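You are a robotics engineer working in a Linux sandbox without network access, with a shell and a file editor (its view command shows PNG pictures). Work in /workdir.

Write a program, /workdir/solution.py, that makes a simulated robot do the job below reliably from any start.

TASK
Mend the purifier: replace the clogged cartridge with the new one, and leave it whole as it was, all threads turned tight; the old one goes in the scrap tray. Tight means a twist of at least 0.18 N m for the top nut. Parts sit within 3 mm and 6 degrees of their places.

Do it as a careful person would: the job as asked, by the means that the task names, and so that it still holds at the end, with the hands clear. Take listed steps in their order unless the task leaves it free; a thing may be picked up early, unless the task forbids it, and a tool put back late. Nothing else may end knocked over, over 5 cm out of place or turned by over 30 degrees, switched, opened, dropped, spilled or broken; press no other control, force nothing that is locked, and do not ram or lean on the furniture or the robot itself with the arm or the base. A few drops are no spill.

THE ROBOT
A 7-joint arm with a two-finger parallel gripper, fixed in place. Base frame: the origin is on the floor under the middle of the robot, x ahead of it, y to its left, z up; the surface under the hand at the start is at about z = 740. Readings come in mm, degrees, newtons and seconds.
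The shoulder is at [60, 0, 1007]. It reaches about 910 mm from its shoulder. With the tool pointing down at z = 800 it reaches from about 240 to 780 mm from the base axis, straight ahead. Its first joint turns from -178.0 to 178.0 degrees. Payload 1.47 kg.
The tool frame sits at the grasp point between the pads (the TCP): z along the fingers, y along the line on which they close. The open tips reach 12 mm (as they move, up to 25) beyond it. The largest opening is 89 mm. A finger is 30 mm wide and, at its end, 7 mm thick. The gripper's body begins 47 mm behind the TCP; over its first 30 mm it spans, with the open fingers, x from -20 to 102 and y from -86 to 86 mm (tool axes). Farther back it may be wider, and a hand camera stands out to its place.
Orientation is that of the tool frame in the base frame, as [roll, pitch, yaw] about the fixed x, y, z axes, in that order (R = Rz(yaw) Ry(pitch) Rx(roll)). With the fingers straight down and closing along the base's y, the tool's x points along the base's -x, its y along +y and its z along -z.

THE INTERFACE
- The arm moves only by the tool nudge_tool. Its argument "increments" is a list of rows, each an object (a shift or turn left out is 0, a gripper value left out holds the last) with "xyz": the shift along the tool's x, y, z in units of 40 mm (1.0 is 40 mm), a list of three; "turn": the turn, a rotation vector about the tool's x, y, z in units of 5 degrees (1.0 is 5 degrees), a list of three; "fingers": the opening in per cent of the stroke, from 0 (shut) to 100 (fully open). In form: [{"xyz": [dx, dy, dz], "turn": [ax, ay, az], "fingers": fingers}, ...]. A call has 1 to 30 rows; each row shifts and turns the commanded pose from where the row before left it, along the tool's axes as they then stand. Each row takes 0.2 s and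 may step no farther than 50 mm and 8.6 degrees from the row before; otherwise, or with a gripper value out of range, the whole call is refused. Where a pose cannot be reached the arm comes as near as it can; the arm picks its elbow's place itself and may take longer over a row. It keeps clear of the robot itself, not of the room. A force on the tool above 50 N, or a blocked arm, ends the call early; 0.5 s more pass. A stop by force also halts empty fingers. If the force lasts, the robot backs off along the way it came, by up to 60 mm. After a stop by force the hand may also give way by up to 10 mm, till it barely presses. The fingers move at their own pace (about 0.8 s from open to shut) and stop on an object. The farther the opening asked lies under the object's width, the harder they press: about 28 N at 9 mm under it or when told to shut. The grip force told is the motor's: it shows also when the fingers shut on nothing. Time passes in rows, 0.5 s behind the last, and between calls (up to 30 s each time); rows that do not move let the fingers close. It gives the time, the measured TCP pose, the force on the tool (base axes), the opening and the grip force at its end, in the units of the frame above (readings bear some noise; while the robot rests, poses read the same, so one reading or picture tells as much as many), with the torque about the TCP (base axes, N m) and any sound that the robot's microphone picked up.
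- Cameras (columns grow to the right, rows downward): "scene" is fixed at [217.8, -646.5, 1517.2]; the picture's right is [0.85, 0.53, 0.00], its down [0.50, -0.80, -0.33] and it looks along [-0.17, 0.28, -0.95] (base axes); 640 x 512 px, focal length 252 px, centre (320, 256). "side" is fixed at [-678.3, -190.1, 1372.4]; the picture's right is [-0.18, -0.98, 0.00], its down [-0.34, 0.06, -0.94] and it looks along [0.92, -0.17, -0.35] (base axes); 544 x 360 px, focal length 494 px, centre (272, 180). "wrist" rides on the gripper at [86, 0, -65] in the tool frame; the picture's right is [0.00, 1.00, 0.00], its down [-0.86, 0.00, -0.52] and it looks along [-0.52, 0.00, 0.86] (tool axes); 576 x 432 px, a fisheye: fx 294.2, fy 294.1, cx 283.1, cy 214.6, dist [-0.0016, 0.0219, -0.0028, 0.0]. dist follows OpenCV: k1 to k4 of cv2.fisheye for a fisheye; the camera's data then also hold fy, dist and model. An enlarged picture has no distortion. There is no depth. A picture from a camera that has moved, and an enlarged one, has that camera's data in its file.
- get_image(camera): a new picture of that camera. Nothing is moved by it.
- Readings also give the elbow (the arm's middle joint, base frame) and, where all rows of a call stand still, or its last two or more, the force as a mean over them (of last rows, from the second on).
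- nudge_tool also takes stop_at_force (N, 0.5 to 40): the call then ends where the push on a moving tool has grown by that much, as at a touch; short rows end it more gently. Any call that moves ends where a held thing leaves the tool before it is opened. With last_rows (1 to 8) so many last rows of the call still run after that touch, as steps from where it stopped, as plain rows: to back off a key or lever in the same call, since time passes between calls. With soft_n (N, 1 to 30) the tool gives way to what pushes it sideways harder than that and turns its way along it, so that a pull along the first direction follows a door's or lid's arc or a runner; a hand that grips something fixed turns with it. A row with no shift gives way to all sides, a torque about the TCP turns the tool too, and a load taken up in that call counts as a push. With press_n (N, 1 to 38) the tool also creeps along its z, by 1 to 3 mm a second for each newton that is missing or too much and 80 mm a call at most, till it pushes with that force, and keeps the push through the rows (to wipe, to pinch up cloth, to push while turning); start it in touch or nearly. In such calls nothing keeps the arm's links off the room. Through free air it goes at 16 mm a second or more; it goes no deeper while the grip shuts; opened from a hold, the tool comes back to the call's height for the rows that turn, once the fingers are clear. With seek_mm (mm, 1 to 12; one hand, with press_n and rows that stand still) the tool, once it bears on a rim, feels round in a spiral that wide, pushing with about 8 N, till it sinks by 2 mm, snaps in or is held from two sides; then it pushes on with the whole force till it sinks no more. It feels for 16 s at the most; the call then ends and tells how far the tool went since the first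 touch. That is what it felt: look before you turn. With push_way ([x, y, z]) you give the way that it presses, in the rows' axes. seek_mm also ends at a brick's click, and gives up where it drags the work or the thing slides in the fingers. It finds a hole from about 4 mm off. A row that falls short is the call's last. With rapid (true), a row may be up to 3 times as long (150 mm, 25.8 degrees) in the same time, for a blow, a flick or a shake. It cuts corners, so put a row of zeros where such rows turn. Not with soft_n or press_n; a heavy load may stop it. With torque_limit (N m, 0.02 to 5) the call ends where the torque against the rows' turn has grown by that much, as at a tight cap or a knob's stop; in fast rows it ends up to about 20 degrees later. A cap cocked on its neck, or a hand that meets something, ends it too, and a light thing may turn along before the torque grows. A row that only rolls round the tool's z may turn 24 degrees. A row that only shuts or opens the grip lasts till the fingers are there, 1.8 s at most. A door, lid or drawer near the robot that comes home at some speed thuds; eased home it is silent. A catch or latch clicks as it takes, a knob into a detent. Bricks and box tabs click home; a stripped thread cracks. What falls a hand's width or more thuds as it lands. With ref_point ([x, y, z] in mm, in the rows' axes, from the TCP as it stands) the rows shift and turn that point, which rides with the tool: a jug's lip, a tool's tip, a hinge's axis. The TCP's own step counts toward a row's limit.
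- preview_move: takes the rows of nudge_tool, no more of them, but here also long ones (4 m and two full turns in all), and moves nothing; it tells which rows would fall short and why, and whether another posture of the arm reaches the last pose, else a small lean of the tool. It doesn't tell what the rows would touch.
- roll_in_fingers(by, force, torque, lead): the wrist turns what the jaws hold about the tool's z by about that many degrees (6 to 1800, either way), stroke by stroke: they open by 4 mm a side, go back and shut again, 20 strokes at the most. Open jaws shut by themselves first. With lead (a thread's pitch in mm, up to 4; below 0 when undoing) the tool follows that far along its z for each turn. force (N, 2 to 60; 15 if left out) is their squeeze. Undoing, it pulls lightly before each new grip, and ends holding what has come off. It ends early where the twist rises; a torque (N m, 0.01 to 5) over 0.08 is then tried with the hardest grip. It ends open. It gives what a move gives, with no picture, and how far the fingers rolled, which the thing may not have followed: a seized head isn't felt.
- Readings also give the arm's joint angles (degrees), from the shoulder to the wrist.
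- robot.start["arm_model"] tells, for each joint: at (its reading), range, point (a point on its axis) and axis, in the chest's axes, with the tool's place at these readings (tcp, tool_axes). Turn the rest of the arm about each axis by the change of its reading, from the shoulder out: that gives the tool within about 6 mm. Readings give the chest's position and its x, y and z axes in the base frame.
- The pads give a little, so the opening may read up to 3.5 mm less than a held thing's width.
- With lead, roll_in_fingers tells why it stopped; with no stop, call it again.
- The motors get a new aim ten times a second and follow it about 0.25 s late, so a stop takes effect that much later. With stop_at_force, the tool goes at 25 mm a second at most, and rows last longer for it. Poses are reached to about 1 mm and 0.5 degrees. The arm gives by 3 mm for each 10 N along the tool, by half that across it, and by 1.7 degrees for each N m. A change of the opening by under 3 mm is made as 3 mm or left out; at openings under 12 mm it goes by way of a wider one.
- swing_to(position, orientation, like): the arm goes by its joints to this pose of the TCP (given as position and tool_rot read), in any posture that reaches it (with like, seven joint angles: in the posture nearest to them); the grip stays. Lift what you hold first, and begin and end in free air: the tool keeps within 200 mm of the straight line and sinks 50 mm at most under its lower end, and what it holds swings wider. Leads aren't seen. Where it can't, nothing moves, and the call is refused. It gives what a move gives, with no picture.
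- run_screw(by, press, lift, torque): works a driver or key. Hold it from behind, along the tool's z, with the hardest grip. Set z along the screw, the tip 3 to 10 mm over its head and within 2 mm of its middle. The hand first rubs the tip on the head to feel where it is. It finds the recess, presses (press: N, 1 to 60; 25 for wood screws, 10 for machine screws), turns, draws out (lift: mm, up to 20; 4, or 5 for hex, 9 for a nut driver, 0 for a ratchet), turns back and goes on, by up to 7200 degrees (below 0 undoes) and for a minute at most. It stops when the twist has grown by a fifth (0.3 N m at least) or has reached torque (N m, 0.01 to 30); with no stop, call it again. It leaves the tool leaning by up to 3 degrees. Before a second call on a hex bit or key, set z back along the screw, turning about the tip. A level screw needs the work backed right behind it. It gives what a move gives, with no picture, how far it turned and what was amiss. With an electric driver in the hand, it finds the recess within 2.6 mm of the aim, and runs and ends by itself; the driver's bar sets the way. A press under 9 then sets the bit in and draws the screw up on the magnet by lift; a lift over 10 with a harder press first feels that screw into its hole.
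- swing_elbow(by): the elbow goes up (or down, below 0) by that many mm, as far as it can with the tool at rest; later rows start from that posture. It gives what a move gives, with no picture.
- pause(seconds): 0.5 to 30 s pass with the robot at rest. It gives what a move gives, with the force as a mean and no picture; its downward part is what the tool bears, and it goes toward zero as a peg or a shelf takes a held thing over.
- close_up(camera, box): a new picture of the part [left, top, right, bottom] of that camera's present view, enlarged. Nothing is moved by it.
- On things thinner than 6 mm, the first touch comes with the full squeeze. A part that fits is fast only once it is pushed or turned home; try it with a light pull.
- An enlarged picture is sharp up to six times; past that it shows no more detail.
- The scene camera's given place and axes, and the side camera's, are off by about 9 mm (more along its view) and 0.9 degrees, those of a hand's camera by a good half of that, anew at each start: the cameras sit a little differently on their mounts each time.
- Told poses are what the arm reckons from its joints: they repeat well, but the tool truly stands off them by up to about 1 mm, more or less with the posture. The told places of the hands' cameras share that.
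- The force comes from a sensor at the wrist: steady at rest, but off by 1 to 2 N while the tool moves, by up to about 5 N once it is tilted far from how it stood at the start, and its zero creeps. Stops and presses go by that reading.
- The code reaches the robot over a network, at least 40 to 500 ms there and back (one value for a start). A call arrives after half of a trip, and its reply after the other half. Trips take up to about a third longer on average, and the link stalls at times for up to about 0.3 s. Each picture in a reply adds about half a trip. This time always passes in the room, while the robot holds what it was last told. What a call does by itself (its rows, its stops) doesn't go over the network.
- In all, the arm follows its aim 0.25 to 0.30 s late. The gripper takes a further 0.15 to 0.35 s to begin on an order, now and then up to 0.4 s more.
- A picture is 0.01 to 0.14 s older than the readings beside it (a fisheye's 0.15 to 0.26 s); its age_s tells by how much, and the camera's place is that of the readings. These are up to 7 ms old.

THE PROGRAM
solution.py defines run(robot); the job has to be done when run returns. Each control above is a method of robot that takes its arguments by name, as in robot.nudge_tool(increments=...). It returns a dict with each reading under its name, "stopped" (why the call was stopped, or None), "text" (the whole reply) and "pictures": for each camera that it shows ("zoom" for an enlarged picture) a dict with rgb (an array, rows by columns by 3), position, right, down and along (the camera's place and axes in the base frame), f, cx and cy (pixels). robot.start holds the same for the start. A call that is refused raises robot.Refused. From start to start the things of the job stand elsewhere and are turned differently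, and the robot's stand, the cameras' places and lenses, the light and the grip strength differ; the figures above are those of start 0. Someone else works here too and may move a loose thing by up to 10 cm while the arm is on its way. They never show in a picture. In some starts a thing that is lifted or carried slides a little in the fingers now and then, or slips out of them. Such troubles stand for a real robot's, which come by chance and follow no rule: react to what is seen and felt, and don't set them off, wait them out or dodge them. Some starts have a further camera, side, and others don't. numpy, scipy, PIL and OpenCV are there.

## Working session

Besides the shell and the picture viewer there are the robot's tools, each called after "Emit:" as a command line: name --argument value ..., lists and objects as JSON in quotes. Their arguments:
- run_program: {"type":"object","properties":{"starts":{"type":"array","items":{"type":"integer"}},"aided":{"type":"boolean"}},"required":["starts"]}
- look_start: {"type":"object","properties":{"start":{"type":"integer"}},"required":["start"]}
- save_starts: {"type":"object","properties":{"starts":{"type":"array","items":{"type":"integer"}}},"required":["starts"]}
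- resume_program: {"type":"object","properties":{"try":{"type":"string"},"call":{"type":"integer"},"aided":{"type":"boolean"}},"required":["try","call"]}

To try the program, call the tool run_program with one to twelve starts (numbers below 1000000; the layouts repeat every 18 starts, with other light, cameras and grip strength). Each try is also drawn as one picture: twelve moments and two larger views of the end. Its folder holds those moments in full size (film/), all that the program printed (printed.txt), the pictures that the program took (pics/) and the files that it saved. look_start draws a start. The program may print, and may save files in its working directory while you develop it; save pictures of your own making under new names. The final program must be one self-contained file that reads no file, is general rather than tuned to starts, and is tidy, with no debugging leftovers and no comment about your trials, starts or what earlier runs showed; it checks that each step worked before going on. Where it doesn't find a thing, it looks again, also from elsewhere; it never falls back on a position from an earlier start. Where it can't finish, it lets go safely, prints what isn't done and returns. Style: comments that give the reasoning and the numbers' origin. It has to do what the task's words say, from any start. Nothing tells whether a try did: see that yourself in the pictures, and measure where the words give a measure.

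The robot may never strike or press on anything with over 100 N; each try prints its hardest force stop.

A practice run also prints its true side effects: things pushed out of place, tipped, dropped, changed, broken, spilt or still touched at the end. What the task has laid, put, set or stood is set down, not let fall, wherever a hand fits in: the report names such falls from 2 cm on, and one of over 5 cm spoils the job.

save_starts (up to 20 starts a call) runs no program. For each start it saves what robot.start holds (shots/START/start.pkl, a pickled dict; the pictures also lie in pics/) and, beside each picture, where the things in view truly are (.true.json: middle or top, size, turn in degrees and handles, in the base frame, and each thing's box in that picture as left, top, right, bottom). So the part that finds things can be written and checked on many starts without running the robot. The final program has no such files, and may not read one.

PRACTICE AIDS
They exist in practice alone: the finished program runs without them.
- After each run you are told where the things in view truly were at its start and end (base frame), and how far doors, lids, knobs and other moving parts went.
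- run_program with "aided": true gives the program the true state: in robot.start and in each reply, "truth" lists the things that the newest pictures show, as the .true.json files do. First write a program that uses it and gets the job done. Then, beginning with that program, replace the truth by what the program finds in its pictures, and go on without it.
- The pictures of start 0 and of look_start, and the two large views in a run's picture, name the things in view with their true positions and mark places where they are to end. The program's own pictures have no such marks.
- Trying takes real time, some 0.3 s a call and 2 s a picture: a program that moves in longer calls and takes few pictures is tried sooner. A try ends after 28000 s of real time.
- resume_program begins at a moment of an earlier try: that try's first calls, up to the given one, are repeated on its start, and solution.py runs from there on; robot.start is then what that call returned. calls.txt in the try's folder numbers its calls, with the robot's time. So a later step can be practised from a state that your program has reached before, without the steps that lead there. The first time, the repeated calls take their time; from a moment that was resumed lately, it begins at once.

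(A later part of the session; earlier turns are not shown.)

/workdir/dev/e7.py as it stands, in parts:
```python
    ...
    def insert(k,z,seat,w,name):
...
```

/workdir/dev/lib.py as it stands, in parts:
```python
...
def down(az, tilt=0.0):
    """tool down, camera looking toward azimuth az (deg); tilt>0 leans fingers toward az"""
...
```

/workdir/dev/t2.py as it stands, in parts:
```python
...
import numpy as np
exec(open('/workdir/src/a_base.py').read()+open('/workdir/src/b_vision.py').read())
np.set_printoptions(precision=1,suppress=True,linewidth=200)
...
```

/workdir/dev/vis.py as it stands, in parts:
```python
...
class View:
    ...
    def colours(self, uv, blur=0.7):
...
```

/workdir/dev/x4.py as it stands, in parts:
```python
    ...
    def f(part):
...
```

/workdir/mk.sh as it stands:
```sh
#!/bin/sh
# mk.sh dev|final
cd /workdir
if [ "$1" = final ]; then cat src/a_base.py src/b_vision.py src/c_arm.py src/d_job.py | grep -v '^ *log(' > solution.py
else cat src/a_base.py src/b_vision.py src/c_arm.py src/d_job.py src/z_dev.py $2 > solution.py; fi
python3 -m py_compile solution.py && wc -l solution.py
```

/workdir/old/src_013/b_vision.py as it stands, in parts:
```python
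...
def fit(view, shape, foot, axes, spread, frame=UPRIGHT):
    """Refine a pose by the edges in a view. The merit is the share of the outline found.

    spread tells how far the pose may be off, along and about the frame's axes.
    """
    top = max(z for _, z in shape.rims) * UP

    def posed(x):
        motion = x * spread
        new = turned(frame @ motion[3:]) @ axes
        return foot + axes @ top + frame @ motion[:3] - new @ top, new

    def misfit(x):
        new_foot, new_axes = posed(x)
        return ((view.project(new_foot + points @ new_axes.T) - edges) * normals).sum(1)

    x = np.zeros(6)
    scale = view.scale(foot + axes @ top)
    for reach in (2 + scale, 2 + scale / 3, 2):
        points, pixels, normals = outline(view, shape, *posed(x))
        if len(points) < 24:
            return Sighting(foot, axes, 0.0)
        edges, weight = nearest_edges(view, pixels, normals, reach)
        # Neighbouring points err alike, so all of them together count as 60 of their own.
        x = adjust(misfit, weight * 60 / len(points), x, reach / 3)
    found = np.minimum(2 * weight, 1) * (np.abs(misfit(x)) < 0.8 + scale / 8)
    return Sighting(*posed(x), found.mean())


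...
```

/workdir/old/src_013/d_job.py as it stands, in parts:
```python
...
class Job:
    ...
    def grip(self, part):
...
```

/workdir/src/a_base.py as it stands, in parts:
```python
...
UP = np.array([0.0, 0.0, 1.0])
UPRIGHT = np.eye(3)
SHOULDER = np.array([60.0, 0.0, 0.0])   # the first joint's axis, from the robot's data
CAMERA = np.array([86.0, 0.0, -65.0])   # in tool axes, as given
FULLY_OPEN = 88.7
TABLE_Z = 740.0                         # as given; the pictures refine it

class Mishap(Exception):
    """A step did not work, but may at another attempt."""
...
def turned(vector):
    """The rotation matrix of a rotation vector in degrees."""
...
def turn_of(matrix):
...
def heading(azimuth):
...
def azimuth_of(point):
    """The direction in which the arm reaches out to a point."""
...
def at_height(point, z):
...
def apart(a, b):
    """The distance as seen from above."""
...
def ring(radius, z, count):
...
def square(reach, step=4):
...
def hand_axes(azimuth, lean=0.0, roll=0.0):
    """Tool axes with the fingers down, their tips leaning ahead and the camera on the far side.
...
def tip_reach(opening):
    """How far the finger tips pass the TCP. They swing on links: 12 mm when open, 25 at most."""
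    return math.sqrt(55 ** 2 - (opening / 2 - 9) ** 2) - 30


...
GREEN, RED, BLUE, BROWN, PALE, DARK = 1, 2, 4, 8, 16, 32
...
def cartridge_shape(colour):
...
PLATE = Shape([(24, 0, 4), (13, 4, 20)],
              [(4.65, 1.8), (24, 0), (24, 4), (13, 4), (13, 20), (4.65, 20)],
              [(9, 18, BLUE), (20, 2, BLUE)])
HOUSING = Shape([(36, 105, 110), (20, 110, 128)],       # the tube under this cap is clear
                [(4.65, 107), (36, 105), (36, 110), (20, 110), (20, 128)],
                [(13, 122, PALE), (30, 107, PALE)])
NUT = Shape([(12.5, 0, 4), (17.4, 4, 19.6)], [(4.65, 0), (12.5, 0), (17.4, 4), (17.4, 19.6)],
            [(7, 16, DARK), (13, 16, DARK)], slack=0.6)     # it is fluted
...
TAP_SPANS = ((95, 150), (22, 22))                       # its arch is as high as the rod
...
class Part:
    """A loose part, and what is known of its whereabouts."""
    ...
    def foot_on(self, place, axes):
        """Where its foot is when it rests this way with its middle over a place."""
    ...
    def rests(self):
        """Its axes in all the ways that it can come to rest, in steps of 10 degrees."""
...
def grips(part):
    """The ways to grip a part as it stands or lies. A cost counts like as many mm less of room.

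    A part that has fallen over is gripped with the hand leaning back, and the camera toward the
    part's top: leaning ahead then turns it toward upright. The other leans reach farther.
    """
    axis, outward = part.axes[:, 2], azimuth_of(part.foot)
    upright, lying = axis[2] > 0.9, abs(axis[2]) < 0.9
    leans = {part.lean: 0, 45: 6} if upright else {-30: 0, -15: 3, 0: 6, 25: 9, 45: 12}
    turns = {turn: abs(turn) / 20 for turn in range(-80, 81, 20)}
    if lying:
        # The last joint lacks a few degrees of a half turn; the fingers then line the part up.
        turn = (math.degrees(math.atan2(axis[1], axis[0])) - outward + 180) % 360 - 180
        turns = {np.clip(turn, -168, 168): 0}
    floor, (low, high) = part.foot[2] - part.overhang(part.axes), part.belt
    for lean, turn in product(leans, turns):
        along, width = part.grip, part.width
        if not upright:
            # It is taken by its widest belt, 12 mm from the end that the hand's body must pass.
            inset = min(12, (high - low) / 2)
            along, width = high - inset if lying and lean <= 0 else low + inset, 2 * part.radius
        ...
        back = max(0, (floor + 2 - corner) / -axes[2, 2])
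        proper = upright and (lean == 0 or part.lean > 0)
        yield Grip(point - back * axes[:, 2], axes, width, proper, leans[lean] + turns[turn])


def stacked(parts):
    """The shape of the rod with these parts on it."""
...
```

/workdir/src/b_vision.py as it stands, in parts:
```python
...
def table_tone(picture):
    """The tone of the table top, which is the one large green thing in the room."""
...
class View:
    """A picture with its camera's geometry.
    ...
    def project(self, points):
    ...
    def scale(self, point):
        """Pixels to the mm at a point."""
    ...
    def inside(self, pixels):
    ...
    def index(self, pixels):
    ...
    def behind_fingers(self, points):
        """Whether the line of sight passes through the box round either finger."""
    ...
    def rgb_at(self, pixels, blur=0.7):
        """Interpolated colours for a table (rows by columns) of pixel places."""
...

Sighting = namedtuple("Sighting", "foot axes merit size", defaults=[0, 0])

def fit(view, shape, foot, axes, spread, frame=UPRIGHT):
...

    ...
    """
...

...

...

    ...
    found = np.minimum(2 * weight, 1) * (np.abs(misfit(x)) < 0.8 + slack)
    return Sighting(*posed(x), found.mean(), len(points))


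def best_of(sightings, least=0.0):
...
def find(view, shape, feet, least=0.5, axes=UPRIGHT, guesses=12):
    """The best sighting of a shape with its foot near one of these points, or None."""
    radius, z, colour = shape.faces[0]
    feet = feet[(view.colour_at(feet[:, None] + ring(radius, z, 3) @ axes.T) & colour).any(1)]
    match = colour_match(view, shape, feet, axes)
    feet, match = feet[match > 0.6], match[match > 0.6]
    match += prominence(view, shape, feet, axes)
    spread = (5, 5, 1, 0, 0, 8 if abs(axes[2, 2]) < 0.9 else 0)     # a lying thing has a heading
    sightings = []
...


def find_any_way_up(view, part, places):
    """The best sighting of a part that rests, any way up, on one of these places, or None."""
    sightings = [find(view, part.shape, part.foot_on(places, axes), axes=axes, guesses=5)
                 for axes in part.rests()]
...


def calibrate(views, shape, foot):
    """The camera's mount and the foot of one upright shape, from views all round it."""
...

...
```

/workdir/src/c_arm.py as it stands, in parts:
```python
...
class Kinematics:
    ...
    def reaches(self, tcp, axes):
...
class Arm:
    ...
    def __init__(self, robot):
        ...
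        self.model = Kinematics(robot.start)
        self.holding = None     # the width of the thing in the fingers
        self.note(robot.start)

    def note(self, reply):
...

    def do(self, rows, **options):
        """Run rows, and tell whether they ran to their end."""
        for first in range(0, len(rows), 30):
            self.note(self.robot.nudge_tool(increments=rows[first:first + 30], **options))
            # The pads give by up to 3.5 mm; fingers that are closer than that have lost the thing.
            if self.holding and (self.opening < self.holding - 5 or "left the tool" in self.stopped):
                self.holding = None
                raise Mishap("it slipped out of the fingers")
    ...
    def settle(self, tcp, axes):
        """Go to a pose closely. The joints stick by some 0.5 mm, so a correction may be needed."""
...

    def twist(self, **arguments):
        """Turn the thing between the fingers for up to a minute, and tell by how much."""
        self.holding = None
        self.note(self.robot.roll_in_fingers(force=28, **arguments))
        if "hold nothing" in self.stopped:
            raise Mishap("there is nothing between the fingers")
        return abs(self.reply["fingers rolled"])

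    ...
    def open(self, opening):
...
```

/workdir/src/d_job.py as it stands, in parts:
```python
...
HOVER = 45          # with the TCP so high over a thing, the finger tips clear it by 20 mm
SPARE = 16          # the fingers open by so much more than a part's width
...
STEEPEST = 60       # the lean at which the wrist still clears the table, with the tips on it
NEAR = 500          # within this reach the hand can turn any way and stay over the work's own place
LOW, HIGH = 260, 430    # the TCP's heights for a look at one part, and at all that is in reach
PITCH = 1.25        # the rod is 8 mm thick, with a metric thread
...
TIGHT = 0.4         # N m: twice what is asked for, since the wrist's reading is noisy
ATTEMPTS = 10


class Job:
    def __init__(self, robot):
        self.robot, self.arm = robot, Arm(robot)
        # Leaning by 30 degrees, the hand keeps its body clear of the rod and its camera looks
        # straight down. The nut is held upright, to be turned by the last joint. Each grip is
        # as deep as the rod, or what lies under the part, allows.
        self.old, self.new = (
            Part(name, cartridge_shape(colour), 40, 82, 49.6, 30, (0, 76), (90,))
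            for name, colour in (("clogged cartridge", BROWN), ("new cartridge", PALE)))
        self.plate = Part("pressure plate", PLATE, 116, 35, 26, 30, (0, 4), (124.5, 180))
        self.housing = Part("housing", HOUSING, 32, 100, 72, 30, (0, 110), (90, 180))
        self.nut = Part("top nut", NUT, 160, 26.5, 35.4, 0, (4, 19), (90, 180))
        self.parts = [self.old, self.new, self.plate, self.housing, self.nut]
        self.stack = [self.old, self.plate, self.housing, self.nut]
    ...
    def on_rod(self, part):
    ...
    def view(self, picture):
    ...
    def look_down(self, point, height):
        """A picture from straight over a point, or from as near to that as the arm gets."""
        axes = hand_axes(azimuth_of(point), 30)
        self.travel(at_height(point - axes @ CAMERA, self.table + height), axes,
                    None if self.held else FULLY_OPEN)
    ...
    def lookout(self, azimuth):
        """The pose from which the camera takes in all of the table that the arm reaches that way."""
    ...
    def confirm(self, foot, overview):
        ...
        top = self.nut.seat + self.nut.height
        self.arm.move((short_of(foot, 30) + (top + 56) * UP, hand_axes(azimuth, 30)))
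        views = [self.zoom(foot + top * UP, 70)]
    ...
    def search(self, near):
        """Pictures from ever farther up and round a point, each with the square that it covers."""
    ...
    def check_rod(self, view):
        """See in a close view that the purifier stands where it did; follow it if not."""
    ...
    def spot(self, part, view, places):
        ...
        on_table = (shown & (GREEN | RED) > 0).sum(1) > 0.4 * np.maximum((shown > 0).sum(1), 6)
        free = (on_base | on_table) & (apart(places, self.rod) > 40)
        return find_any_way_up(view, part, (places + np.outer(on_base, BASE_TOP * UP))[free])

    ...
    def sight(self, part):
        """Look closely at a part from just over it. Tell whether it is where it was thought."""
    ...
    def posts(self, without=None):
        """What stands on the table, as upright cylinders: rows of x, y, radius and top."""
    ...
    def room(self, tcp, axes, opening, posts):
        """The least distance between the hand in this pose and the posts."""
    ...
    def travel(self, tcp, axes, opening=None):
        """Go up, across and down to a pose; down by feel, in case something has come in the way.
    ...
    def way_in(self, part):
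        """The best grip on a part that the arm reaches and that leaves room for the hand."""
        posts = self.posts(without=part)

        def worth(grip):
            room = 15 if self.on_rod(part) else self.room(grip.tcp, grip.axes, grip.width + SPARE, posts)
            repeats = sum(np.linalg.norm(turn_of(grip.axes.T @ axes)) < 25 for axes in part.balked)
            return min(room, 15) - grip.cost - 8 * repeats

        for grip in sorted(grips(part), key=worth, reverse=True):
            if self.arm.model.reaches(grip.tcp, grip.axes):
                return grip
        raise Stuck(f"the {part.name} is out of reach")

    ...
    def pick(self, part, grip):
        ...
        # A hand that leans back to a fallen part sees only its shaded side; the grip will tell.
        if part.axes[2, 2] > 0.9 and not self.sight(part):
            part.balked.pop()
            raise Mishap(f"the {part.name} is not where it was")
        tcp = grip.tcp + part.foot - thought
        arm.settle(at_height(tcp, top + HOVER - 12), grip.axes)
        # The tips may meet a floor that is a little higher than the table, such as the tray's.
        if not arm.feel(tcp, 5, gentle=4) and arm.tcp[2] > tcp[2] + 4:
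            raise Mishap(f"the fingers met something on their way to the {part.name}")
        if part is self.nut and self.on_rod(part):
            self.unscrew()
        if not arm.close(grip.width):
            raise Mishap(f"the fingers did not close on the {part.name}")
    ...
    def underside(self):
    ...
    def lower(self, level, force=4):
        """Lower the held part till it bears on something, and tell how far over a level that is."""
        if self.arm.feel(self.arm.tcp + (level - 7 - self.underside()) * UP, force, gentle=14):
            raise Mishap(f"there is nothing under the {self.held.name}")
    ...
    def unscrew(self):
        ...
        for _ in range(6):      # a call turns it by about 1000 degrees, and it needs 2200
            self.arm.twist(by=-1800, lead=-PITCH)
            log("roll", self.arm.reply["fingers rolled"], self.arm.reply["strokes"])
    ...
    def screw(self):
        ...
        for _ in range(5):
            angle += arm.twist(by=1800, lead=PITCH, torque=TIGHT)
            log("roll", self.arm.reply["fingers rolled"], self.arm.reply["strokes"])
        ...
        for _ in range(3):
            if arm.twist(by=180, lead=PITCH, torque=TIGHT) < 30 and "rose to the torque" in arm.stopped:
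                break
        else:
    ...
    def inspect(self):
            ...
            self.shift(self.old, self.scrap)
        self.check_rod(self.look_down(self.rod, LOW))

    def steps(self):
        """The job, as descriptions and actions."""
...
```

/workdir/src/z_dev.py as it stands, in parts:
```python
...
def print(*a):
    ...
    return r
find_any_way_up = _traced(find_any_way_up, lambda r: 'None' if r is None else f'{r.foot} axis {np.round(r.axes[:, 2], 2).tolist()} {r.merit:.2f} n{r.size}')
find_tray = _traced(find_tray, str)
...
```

```bash
cd /workdir && python3 - <<'EOF'
import pickle,sys,numpy as np,cv2
from PIL import Image
sys.path.insert(0,'.')
ns={}; exec(open('src/a_base.py').read()+open('src/b_vision.py').read(),ns)
tiles=[]
cache={}
for run,n in [('023_start5',365),('023_start5',370),('023_start5',345),('023_start5',325),('023_start5',304),('023_start5',430),('022_start12',35),('022_start10',33),('022_start10',52),('022_start5',48),('023_start17',37),('023_start17',62)]:
    if run not in cache: cache={run:pickle.load(open(f'runs/{run}/calls.pkl','rb'))[1]}
    r=cache[run][n-1][2]; pic=list(r['pictures'].values())[0]
    t=[t for t in r['truth'] if t['name']=='top nut'][0]
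    v=ns['View'](pic,np.zeros(3)); c=v.project(np.array(t['centre'])); h=int(v.scale(np.array(t['centre']))*42)
    im=cv2.getRectSubPix(pic['rgb'],(2*h,2*h),tuple(map(float,c)))
    im=cv2.resize(im,(310,310),interpolation=cv2.INTER_CUBIC); im=(255*(im/255.)**0.6).astype(np.uint8)
    cv2.putText(im,f"{run[-7:]}:{n} T{t.get('tilt')}",(3,14),0,0.5,(255,255,0),1); tiles.append(im)
Image.fromarray(np.vstack([np.hstack(tiles[i:i+4]) for i in range(0,12,4)])).save('/tmp/p.png')
EOF
```

```text
(no output)
```

View /tmp/p.png

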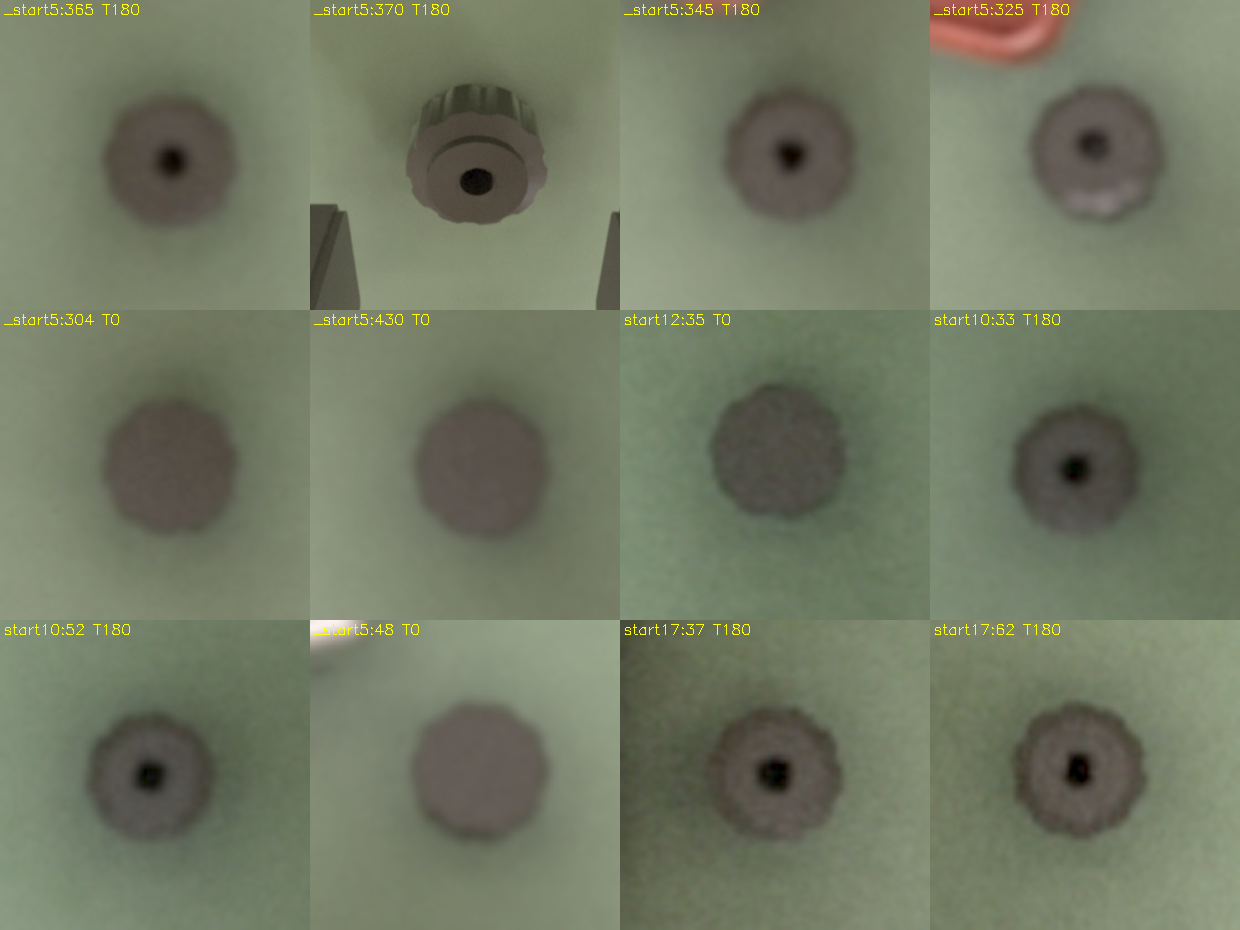

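```bash
cd /workdir && cat > dev/t8.py <<'EOF'
# collect close looks at loose parts with truth; evaluate pose hypotheses
import pickle,glob,re,sys,numpy as np
from multiprocessing import Pool
exec(open('src/a_base.py').read()+open('src/b_vision.py').read()+open('src/c_arm.py').read())
parts={'top nut':Part("top nut", NUT, 160, 26.5, 35.4, 0, (4, 19), (90, 180)),
 'pressure plate':Part("pressure plate", PLATE, 116, 35, 26, 30, (0, 4), (124.5, 180)),
 'filter housing':Part("housing", HOUSING, 32, 100, 72, 30, (0, 110), (90, 180))}
def one(d):
    log=open(d+'/log.txt').read()
    m=re.search(r'calibrate \[([^\]]*)\] \S+ (\[.*\])',log)
    rod=np.array(m.group(1).split(),float); mount=np.array(eval(m.group(2)))
    st,calls=pickle.load(open(d+'/calls.pkl','rb')); tone=table_tone(st['pictures']['wrist']); out=[]; pose=None; cnt={}
    for i,(name,kw,r,who) in enumerate(calls):
        if 'position' in r and 'tool_rot' in r: pose=(np.array(r['position']),Rotation.from_euler('xyz',r['tool_rot'],degrees=True).as_matrix(),r['width'])
        if name!='get_image': continue
        pic=r['pictures']['wrist']
        if tone is None: tone=table_tone(pic)
        if 'locate' not in who or pose[0][2]>1050: continue
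        v=View(pic,tone,mount,pose)
        for t in r['truth']:
            c=np.array(t.get('centre',[0,0,0]))
            if t['name'] in parts and apart(c,v.eye)<110 and apart(c,rod)>40 and 740<c[2]<810:
                key=(t['name'],round((t.get('tilt') or 0)/30)); cnt[key]=cnt.get(key,0)+1
                if cnt[key]>(2 if t['name']!='top nut' else 4): continue
                p=parts[t['name']]; places=at_height(c,rod[2])+square(40)
                S=[find(v,p.shape,p.foot_on(places,a),axes=a,guesses=5,least=0.3) for a in p.rests()]
                top=at_height(c,rod[2]+p.height)
                b=[v.rgb_at(v.project(top+ring(q,0,8))[None]).mean() for q in (1,9)]
                out.append((d[5:],i+1,t['name'],t.get('tilt') or 0,[(round(float(np.degrees(np.arccos(np.clip(s.axes[2,2],-1,1))))),float(s.merit),s.size) for s in S if s and apart(s.foot+s.axes[:,2]*p.height/2,c)<15],b[0]/b[1]))
    return out
if __name__=='__main__':
    with Pool(8) as P: R=sum(P.map(one,sorted(glob.glob('runs/02[23]_start*')+glob.glob('runs/019_start*'))),[])
    pickle.dump(R,open('dev/hyp.pkl','wb')); print(len(R))
EOF
nproc; time python3 dev/t8.py && python3 - <<'EOF'
import pickle
R=pickle.load(open('/workdir/dev/hyp.pkl','rb'))
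import numpy as np
for name in ('top nut','pressure plate','filter housing'):
    for cls in (0,90,180):
        rows=[]
        for d,n,nm,t,H,b in R:
            c=0 if t<20 else 180 if t>160 else 90
            if nm!=name or c!=cls: continue
            g=lambda f:max([(m,s) for a,m,s in H if f(a)],default=(0,0))
            rows.append((*g(lambda a:a<20),*g(lambda a:20<a<160),*g(lambda a:a>160),b))
        if rows:
            A=np.array(rows); f=lambda k:'%.2f/%.2f/%.2f'%tuple(np.percentile(A[:,k],[0,50,100]))
            M=A[:,[0,2,4]]; Z=A[:,[1,3,5]]
            print(name,cls,len(A),'up',f(0),'side',f(2),'inv',f(4),'n',np.median(Z,0),'bore',f(6),'| wrong by merit',(M.argmax(1)*90!=cls).sum(),'by rule',(((M-.5)*Z+(M==0)*-99).argmax(1)*90!=cls).sum())
EOF
```

```text
2
195
top nut 0 32 up 0.82/1.00/1.00 side 0.45/0.55/0.79 inv 0.00/0.44/0.56 n [38. 64. 88.] bore 0.95/0.99/1.05 | wrong by merit 0 by rule 1
top nut 90 19 up 0.33/0.48/0.61 side 0.69/0.95/0.98 inv 0.00/0.35/0.59 n [38. 64. 88.] bore 1.08/1.17/1.74 | wrong by merit 0 by rule 0
top nut 180 21 up 0.90/1.00/1.00 side 0.57/0.70/0.82 inv 0.68/0.94/1.00 n [40. 80. 90.] bore 0.03/0.09/0.33 | wrong by merit 20 by rule 1
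pressure plate 0 36 up 0.73/0.89/0.98 side 0.44/0.48/0.52 inv 0.45/0.51/0.61 n [ 99. 107.  67.] bore 0.02/0.11/0.37 | wrong by merit 0 by rule 0
pressure plate 90 14 up 0.00/0.34/0.41 side 0.55/0.84/0.93 inv 0.38/0.40/0.44 n [ 99.  107.5  67. ] bore 0.99/1.05/1.51 | wrong by merit 0 by rule 0
pressure plate 180 19 up 0.37/0.45/0.54 side 0.43/0.47/0.65 inv 0.93/1.00/1.00 n [136. 104.  84.] bore 0.05/0.15/0.42 | wrong by merit 0 by rule 0
filter housing 0 28 up 0.90/0.99/1.00 side 0.00/0.00/0.31 inv 0.00/0.00/0.32 n [108.   0.   0.] bore 0.27/0.52/0.61 | wrong by merit 0 by rule 0
filter housing 90 26 up 0.00/0.00/0.00 side 0.66/0.80/0.99 inv 0.00/0.00/0.00 n [  0. 144.   0.] bore 0.78/0.97/1.98 | wrong by merit 0 by rule 0
real	6m41.323s
user	12m21.902s
sys	0m5.010s
```

```bash
cd /workdir && python3 - <<'EOF'
def edit(p,*pairs):
    s=open(p).read()
    for a,b in pairs:
        assert s.count(a)==1,(s.count(a),a)
        s=s.replace(a,b)
    open(p,'w').write(s)
s=open('src/b_vision.py').read()
a=s.index('    sightings = [find(view, part.shape, part.foot_on'); b=s.index('def calibrate')
s=s[:a]+'''    seen = best_of(find(view, part.shape, part.foot_on(places, axes), axes=axes, guesses=5)
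                   for axes in part.rests())
    if seen and part.shape is NUT and seen.axes[2, 2] > 0.9:
        # The nut has the same outline either way up. Only its underside has a bore, which is at
        # most a third as bright as the face round it.
        top = seen.foot + part.height * UP
        middle, face = (view.rgb_at(view.project(top + ring(radius, 0, 8))[None]).mean()
                        for radius in (1, 9))
        if middle < 0.6 * face:
            return Sighting(top, turned([180, 0, 0]), seen.merit)
    return seen


'''+s[b:]
open('src/b_vision.py','w').write(s)
edit('src/b_vision.py',
 ('"foot axes merit size", defaults=[0, 0])','"foot axes merit", defaults=[0])'),
 ('found.mean(), len(points))','found.mean())'))
edit('src/z_dev.py',(' n{r.size}',''))
edit('src/c_arm.py',
 ('''    def twist(self, **arguments):
        """Turn the thing between the fingers for up to a minute, and tell by how much."""
''','''    def twist(self, width, **arguments):
        """Turn a thing of this width between the fingers for up to a minute; tell by how much."""
'''),
 ('''        if "hold nothing" in self.stopped:
            raise Mishap("there is nothing between the fingers")
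''','''        if self.opening < width - 5:
            raise Mishap("it is no longer between the fingers")
'''))
edit('src/d_job.py',
 ('self.arm.twist(by=-1800','self.arm.twist(self.nut.width, by=-1800'),
 ('arm.twist(by=1800','arm.twist(nut.width, by=1800'),
 ('''            if arm.twist(by=180, lead=PITCH, torque=TIGHT) < 30 and "rose to the torque" in arm.stopped:
''','''            angle = arm.twist(nut.width, by=180, lead=PITCH, torque=TIGHT)
            if angle < 30 and "rose to the torque" in arm.stopped:
'''),
 ('''        free = (on_base | on_table) & (apart(places, self.rod) > 40)
''','''        # The seat and the foot of the tap are round and dark, like the nut.
        tap = self.rod + self.base_axes @ [TAP_SPANS[0][0], TAP_SPANS[1][0], 0]
        free = (on_base | on_table) & (apart(places, self.rod) > 40) & (apart(places, tap) > 30)
'''),
 ('''        if part.axes[2, 2] > 0.9 and not self.sight(part):
            part.balked.pop()
            raise Mishap(f"the {part.name} is not where it was")
        tcp = grip.tcp + part.foot - thought
        arm.settle(at_height(tcp, top + HOVER - 12), grip.axes)
''','''        tcp = grip.tcp
        if part.axes[2, 2] > 0.9:
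            if not self.sight(part):
                part.balked.pop()
                raise Mishap(f"the {part.name} is not where it was")
            tcp = tcp + part.foot - thought
            arm.settle(at_height(tcp, top + HOVER - 12), grip.axes)
'''),
 ('(level - 7 - self.underside()) * UP, force, gentle=14)','(level - 12 - self.underside()) * UP, force, gentle=19)'))
EOF
cat > dev/t9.py <<'EOF'
import pickle,sys,numpy as np
exec(''.join(open(f'src/{f}.py').read() for f in ('a_base','b_vision','c_arm','d_job')))
st,_=pickle.load(open('runs/020_start5/calls.pkl','rb'))
class R: start=st
job=Job(R); job.rod=np.array([658.,0,740]); job.base_axes=turned([0,0,-90]); job.tray=np.array([658.,290,744])
rng=np.random.default_rng(0)
for part in (job.nut,job.plate,job.new,job.housing):
  job.stack=[p for p in job.parts if p is not part]
  for tilt in (0,)+part.tilts:
    res=[]
    while len(res)<60:
        c=job.rod+np.r_[rng.normal(-85,45),rng.normal(0,70),0]
        axes=turned(tilt*heading(rng.uniform(0,360))) if tilt else UPRIGHT
        loc=(c-job.rod)@job.base_axes
        pts=[loc+k*(axes[:,2]@job.base_axes)*max(0,part.height/2-5) for k in (-1,0,1)]
        d=min(np.hypot(max(-55-q[0],q[0]-125,0),max(abs(q[1])-55,0)) for q in pts)
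        if d<part.radius: continue
        part.axes=axes; part.foot=part.foot_on(c,axes)
        try:
            g=job.way_in(part); res.append(job.room(g.tcp,g.axes,g.width+SPARE,job.posts(without=part)))
        except Stuck: res.append(-99)
    res=np.array(res); print(part.name,tilt,'room>0 %.2f  >-5 %.2f unreachable %.2f'%((res>0).mean(),(res>-5).mean(),(res==-99).mean()))
EOF
time python3 dev/t9.py
```

```text
top nut 0 room>0 0.88  >-5 0.90 unreachable 0.00
top nut 90 room>0 0.80  >-5 0.88 unreachable 0.00
top nut 180 room>0 1.00  >-5 1.00 unreachable 0.00
pressure plate 0 room>0 0.87  >-5 0.93 unreachable 0.00
pressure plate 124.5 room>0 0.77  >-5 0.85 unreachable 0.00
pressure plate 180 room>0 1.00  >-5 1.00 unreachable 0.00
new cartridge 0 room>0 1.00  >-5 1.00 unreachable 0.00
new cartridge 90 room>0 0.88  >-5 0.92 unreachable 0.00
housing 0 room>0 1.00  >-5 1.00 unreachable 0.00
housing 90 room>0 0.95  >-5 0.97 unreachable 0.00
housing 180 room>0 1.00  >-5 1.00 unreachable 0.00
real	1m2.611s
user	1m0.724s
sys	0m0.239s
```

```bash
cd /workdir && cat > dev/ed.py <<'EOF'
def edit(p,*pairs):
    s=open('/workdir/'+p).read()
    for a,b in pairs:
        assert s.count(a)==1,(s.count(a),a)
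        s=s.replace(a,b)
    open('/workdir/'+p,'w').write(s)
EOF
PYTHONPATH=dev python3 - <<'EOF'
from ed import edit
edit('src/a_base.py',
 ('''    leans = {part.lean: 0, 45: 6} if upright else {-30: 0, -15: 3, 0: 6, 25: 9, 45: 12}
''','''    leans = {-30: 0, -15: 3, 0: 6, 25: 9, 45: 12}
    if upright:
        leans = {-30: 9, 0: 7, 45: 6, part.lean: 0}
'''),
 ('''        proper = upright and (lean == 0 or part.lean > 0)
''','''        proper = upright and lean in ((0,) if part.lean == 0 else (part.lean, 45))
'''))
edit('src/d_job.py',
 ('''            if self.arm.model.reaches(grip.tcp, grip.axes):
                return grip
''','''            if (grip.proper or not self.on_rod(part)) and self.arm.model.reaches(grip.tcp, grip.axes):
                return grip
'''))
EOF
python3 dev/t9.py | grep ' 0 room'
```

```text
top nut 0 room>0 0.88  >-5 0.90 unreachable 0.00
pressure plate 0 room>0 0.88  >-5 0.93 unreachable 0.00
new cartridge 0 room>0 1.00  >-5 1.00 unreachable 0.00
housing 0 room>0 1.00  >-5 1.00 unreachable 0.00
```

```bash
cd /workdir && cat > /tmp/t.py <<'EOF'
import pickle,sys,numpy as np
exec(''.join(open(f'src/{f}.py').read() for f in ('a_base','b_vision','c_arm','d_job')))
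st,_=pickle.load(open('runs/020_start5/calls.pkl','rb'))
class R: start=st
job=Job(R); job.rod=np.array([658.,0,740]); job.base_axes=turned([0,0,-90]); job.tray=np.array([658.,290,744])
for part in (job.nut,job.plate):
 job.stack=[p for p in job.parts if p is not part]
 for off in ((-74,0),(-80,0),(-86,0),(-92,0),(-100,0),(-80,-40),(-80,40),(-80,-90),(0,80),(-40,80)):
  out=[]
  for axes in (UPRIGHT,turned([180,0,0])):
    c=job.rod+np.r_[off,0]; part.axes=axes; part.foot=part.foot_on(c,axes); P=job.posts(without=part)
    g=job.way_in(part)
    out.append('%5.1f (cost %4.1f) best %5.1f'%(job.room(g.tcp,g.axes,g.width+SPARE,P),g.cost,max(job.room(g.tcp,g.axes,g.width+SPARE,P) for g in grips(part))))
  print(part.name,off,out)
EOF
python3 /tmp/t.py
```

```text
top nut (-74, 0) [' -9.3 (cost  6.0) best  -9.3', '  7.5 (cost 12.0) best   7.5']
top nut (-80, 0) [' -4.8 (cost  6.0) best  -4.8', ' 13.5 (cost 12.0) best  13.5']
top nut (-86, 0) ['  1.1 (cost  6.0) best   1.1', ' 19.5 (cost 12.0) best  19.5']
top nut (-92, 0) ['  7.1 (cost  6.0) best   7.1', ' 25.5 (cost 12.0) best  25.5']
top nut (-100, 0) [' 15.1 (cost  6.0) best  15.1', ' 33.5 (cost 12.0) best  33.5']
top nut (-80, -40) [' -6.5 (cost  6.0) best  -6.5', ' 11.0 (cost 12.0) best  11.0']
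top nut (-80, 40) [' -0.8 (cost  7.0) best  -0.8', ' 13.9 (cost 13.0) best  13.9']
top nut (-80, -90) [' -5.7 (cost  1.0) best  -5.7', '  9.3 (cost 12.0) best   9.3']
top nut (0, 80) ['  4.1 (cost  4.0) best   4.1', '  4.0 (cost  7.0) best   5.5']
top nut (-40, 80) ['  2.7 (cost  4.0) best   2.7', '  4.2 (cost  7.0) best  12.8']
pressure plate (-74, 0) [' -7.2 (cost  6.0) best  -7.2', ' -3.4 (cost 12.0) best  -3.4']
pressure plate (-80, 0) [' -4.1 (cost  6.0) best  -4.1', '  2.6 (cost 12.0) best   2.6']
pressure plate (-86, 0) [' -2.3 (cost  6.0) best  -2.3', '  8.5 (cost 12.0) best   8.5']
pressure plate (-92, 0) ['  3.7 (cost  6.0) best   3.7', ' 14.5 (cost 12.0) best  14.5']
pressure plate (-100, 0) [' 11.7 (cost  6.0) best  11.7', ' 22.5 (cost 12.0) best  22.5']
pressure plate (-80, -40) [' -4.1 (cost  6.0) best  -4.1', ' -0.5 (cost 12.0) best  -0.5']
pressure plate (-80, 40) [' -4.1 (cost  6.0) best  -4.1', '  8.9 (cost 13.0) best   8.9']
pressure plate (-80, -90) [' -9.0 (cost  0.0) best  -5.0', ' -8.0 (cost  3.0) best  -1.8']
pressure plate (0, 80) ['  4.1 (cost 11.0) best   4.1', ' -0.6 (cost  4.0) best   3.3']
pressure plate (-40, 80) ['  2.7 (cost 11.0) best   2.7', ' -0.2 (cost  4.0) best   7.3']
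```

```bash
cd /workdir && PYTHONPATH=dev python3 - <<'EOF'
from ed import edit
edit('src/a_base.py',
 ('''    leans = {-30: 0, -15: 3, 0: 6, 25: 9, 45: 12}
    if upright:
        leans = {-30: 9, 0: 7, 45: 6, part.lean: 0}
''','''    leans = {part.lean: 0, 45: 6} if upright else {-30: 0, -15: 3, 0: 6, 25: 9, 45: 12}
'''),
 ('''        proper = upright and lean in ((0,) if part.lean == 0 else (part.lean, 45))
''','''        proper = upright and (lean == 0 or part.lean > 0)
'''))
EOF
./mk.sh final; awk 'length>100{print FILENAME": "FNR": "length": "$0}' src/[a-d]*.py; python3 -m pyflakes solution.py 2>&1 | head; python3 - <<'EOF'
import re,ast
s=open('/workdir/solution.py').read(); t=ast.parse(s)
names=set()
for n in ast.walk(t):
    if isinstance(n,(ast.FunctionDef,ast.ClassDef)): names.add(n.name)
    if isinstance(n,ast.Name) and isinstance(n.ctx,ast.Store): names.add(n.id)
    if isinstance(n,ast.Attribute) and isinstance(n.ctx,ast.Store): names.add(n.attr)
    if isinstance(n,ast.arg): names.add(n.arg)
print([n for n in names if len(re.findall(r'\b'+n+r'\b',s))<2])
EOF
```

```text
1376 solution.py
src/b_vision.py: 93: 102:         return self.classes[self.index(pixels)] * (self.inside(pixels) & ~self.behind_fingers(points))
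src/b_vision.py: 120: 101:         z = np.where((outside < 0) & (z > low) & (z < top), np.where(z - low < top - z, low, top), z)
src/b_vision.py: 330: 103:     """The purifier's axes, x toward the tap: those that lay its base's edge between grey and green."""
src/c_arm.py: 36: 102:             change = np.degrees(slopes.T @ np.linalg.solve(slopes @ slopes.T + 100 * np.eye(6), miss))
src/c_arm.py: 98: 101:             if self.holding and (self.opening < self.holding - 5 or "left the tool" in self.stopped):
src/d_job.py: 78: 101:         """The pose from which the camera takes in all of the table that the arm reaches that way."""
src/d_job.py: 79: 102:         return at_height(SHOULDER + 480 * heading(azimuth), self.table + HIGH), hand_axes(azimuth, 30)
src/d_job.py: 82: 103:         """Directions to look in: first beside the tray, if a fixed camera shows it, then all round."""
src/d_job.py: 98: 102:             seen = find(view, stacked(self.stack), at_height(view.eye, self.table) + square(420), 0.4)
src/d_job.py: 202: 101:         log("located", part.name, seen and (seen.foot, seen.axes[:, 2], round(float(seen.merit), 2)))
src/d_job.py: 293: 105:             room = 15 if self.on_rod(part) else self.room(grip.tcp, grip.axes, grip.width + SPARE, posts)
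src/d_job.py: 298: 102:             if (grip.proper or not self.on_rod(part)) and self.arm.model.reaches(grip.tcp, grip.axes):
src/d_job.py: 555: 105:         self.travel(self.rod + (nut.seat + nut.height + HOVER) * UP, hand_axes(azimuth_of(self.rod), 30))
src/d_job.py: 568: 104:                     self.held, part.foot, part.axes = None, at_height(self.arm.tcp, self.table), UPRIGHT
src/d_job.py: 575: 104:         """See from above, with the hand clear, that the tray and the purifier are as they should be."""
src/d_job.py: 587: 102:         yield "put the clogged cartridge in the scrap tray", partial(self.shift, self.old, self.scrap)
python3.13: No module named pyflakes
['run']
```

```bash
cd /workdir && PYTHONPATH=dev python3 - <<'EOF'
from ed import edit
edit('src/a_base.py',
 ('''FULLY_OPEN = 88.7
''','''FULLY_OPEN = 88.7                       # as the open gripper reads
'''),
 ('''    """How far the finger tips pass the TCP. They swing on links: 12 mm when open, 25 at most."""
''','''    """How far the tips pass the TCP. Links of 55 mm give the stated 12 when open, 25 at most."""
'''))
edit('src/b_vision.py',
 ('''        return self.classes[self.index(pixels)] * (self.inside(pixels) & ~self.behind_fingers(points))
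''','''        in_sight = self.inside(pixels) & ~self.behind_fingers(points)
        return self.classes[self.index(pixels)] * in_sight
'''),
 ('''        z = np.where((outside < 0) & (z > low) & (z < top), np.where(z - low < top - z, low, top), z)
''','''        end_face = np.where(z - low < top - z, low, top)
        z = np.where((outside < 0) & (z > low) & (z < top), end_face, z)
'''),
 ('''    """The purifier's axes, x toward the tap: those that lay its base's edge between grey and green."""
''','''    """The purifier's axes, x toward the tap. They lay its base's edge between grey and green."""
'''),
 ('''    """The best sighting of a shape with its foot near one of these points, or None."""
''','''    """The best sighting of a shape with its foot near one of these points, or None.

    The colours narrow the points down to a few guesses, and the edges decide between those. The
    merit is the share that fits of the edges, times that of the colours. By default half will do;
    callers ask for less where little else can be in view, and for more where much can.
    """
'''))
edit('src/c_arm.py',
 ('''            change = np.degrees(slopes.T @ np.linalg.solve(slopes @ slopes.T + 100 * np.eye(6), miss))
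''','''            damped = slopes @ slopes.T + 100 * np.eye(6)    # keeps steps small at full stretch
            change = np.degrees(slopes.T @ np.linalg.solve(damped, miss))
'''),
 ('''            # The pads give by up to 3.5 mm; fingers that are closer than that have lost the thing.
            if self.holding and (self.opening < self.holding - 5 or "left the tool" in self.stopped):
''','''            if self.holding and (self.lacks(self.holding) or "left the tool" in self.stopped):
'''),
 ('''    def do(self, rows, **options):
''','''    def lacks(self, width):
        """Whether the fingers are too close for a thing this wide; the pads give by 3.5 mm."""
        return self.opening < width - 5

    def do(self, rows, **options):
'''),
 ('''        if self.opening < width - 5:
            raise Mishap("it is no longer''','''        if self.lacks(width):
            raise Mishap("it is no longer'''),
 ('''        self.holding = None
        self.note(self.robot.roll_in_fingers(force=28, **arguments))
''','''        self.holding = None
        self.note(self.robot.roll_in_fingers(force=28, **arguments))    # the grip's usual force
'''))
edit('src/d_job.py',
 ('''NEAR = 500          # within this reach the hand can turn any way and stay over the work's own place
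''','''NEAR = 500          # at this reach the hand turns any way without passing beyond the purifier
'''),
 ('''ATTEMPTS = 10
''','''LEAN = 30           # the camera is tilted by as much, so at this lean it looks straight down
ATTEMPTS = 10       # for each part: enough for several slips and moves in a row
'''),
 ('''        # Leaning by 30 degrees, the hand keeps its body clear of the rod and its camera looks
        # straight down. The nut is held upright, to be turned by the last joint. Each grip is
        # as deep as the rod, or what lies under the part, allows.
        self.old, self.new = (
            Part(name, cartridge_shape(colour), 40, 82, 49.6, 30, (0, 76), (90,))
            for name, colour in (("clogged cartridge", BROWN), ("new cartridge", PALE)))
        self.plate = Part("pressure plate", PLATE, 116, 35, 26, 30, (0, 4), (124.5, 180))
        self.housing = Part("housing", HOUSING, 32, 100, 72, 30, (0, 110), (90, 180))
        self.nut = Part("top nut", NUT, 160, 26.5, 35.4, 0, (4, 19), (90, 180))
''','''        # A leaning hand keeps its body clear of the rod. The nut is held upright, to be turned by
        # the last joint. Each grip is as deep as the rod, or what lies under the part, allows.
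        # A cartridge is the same either way up. On its side, the plate rests on both its rims.
        self.old, self.new = (
            Part(name, cartridge_shape(colour), seat=40, grip=82, width=49.6, lean=LEAN,
                 belt=(0, 76), tilts=(90,))
            for name, colour in (("clogged cartridge", BROWN), ("new cartridge", PALE)))
        self.plate = Part("pressure plate", PLATE, seat=116, grip=35, width=26, lean=LEAN,
                          belt=(0, 4), tilts=(124.5, 180))
        self.housing = Part("housing", HOUSING, seat=32, grip=100, width=72, lean=LEAN,
                            belt=(0, 110), tilts=(90, 180))
        self.nut = Part("top nut", NUT, seat=160, grip=26.5, width=35.4, lean=0,
                        belt=(4, 19), tilts=(90, 180))
'''),
 ('''        axes = hand_axes(azimuth_of(point), 30)
''','''        axes = hand_axes(azimuth_of(point), LEAN)
'''),
 ('''        """The pose from which the camera takes in all of the table that the arm reaches that way."""
        return at_height(SHOULDER + 480 * heading(azimuth), self.table + HIGH), hand_axes(azimuth, 30)
''','''        """The pose from which the camera takes in all that the arm reaches in a direction."""
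        tcp = at_height(SHOULDER + 480 * heading(azimuth), self.table + HIGH)
        return tcp, hand_axes(azimuth, LEAN)
'''),
 ('''        """Directions to look in: first beside the tray, if a fixed camera shows it, then all round."""
''','''        """Directions to look in: beside the tray, if a picture shows it, and then all round."""
'''),
 ('''            seen = find(view, stacked(self.stack), at_height(view.eye, self.table) + square(420), 0.4)
''','''            places = at_height(view.eye, self.table) + square(420)
            seen = find(view, stacked(self.stack), places, 0.4)
'''),
 ('''(top + 56) * UP, hand_axes(azimuth, 30)))''','''(top + 56) * UP, hand_axes(azimuth, LEAN)))'''),
 ('''        posts = self.posts(without=part)

        def worth(grip):
            room = 15 if self.on_rod(part) else self.room(grip.tcp, grip.axes, grip.width + SPARE, posts)
            repeats = sum(np.linalg.norm(turn_of(grip.axes.T @ axes)) < 25 for axes in part.balked)
            return min(room, 15) - grip.cost - 8 * repeats

        for grip in sorted(grips(part), key=worth, reverse=True):
            if (grip.proper or not self.on_rod(part)) and self.arm.model.reaches(grip.tcp, grip.axes):
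                return grip
''','''        posts, on_rod = self.posts(without=part), self.on_rod(part)

        def worth(grip):
            # Room beyond 15 mm is no gain, and a grip that has failed counts as half as roomy.
            room = 15 if on_rod else self.room(grip.tcp, grip.axes, grip.width + SPARE, posts)
            repeats = sum(np.linalg.norm(turn_of(grip.axes.T @ axes)) < 25 for axes in part.balked)
            return min(room, 15) - grip.cost - 8 * repeats

        for grip in sorted(grips(part), key=worth, reverse=True):
            if (grip.proper or not on_rod) and self.arm.model.reaches(grip.tcp, grip.axes):
                return grip
'''),
 ('''        self.travel(self.rod + (nut.seat + nut.height + HOVER) * UP, hand_axes(azimuth_of(self.rod), 30))
''','''        over = self.rod + (nut.seat + nut.height + HOVER) * UP
        self.travel(over, hand_axes(azimuth_of(self.rod), LEAN))
'''),
 ('''                    self.held, part.foot, part.axes = None, at_height(self.arm.tcp, self.table), UPRIGHT
''','''                    self.held = None    # the search for it begins under the hand
                    part.foot, part.axes = at_height(self.arm.tcp, self.table), UPRIGHT
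'''),
 ('''        """See from above, with the hand clear, that the tray and the purifier are as they should be."""
''','''        """See that the tray and the purifier are as they should be, and get the hand clear."""
'''),
 ('''        self.check_rod(self.look_down(self.rod, LOW))
''','''        self.check_rod(self.look_down(self.rod, LOW))
        self.travel(*self.lookout(azimuth_of(self.rod)))
'''),
 ('''        yield "put the clogged cartridge in the scrap tray", partial(self.shift, self.old, self.scrap)
''','''        yield "scrap the clogged cartridge", partial(self.shift, self.old, self.scrap)
'''))
EOF
./mk.sh final; awk 'length>100{print FILENAME": "FNR": "length": "$0}' solution.py; ./mk.sh dev
```

```text
1398 solution.py
1467 solution.py
```

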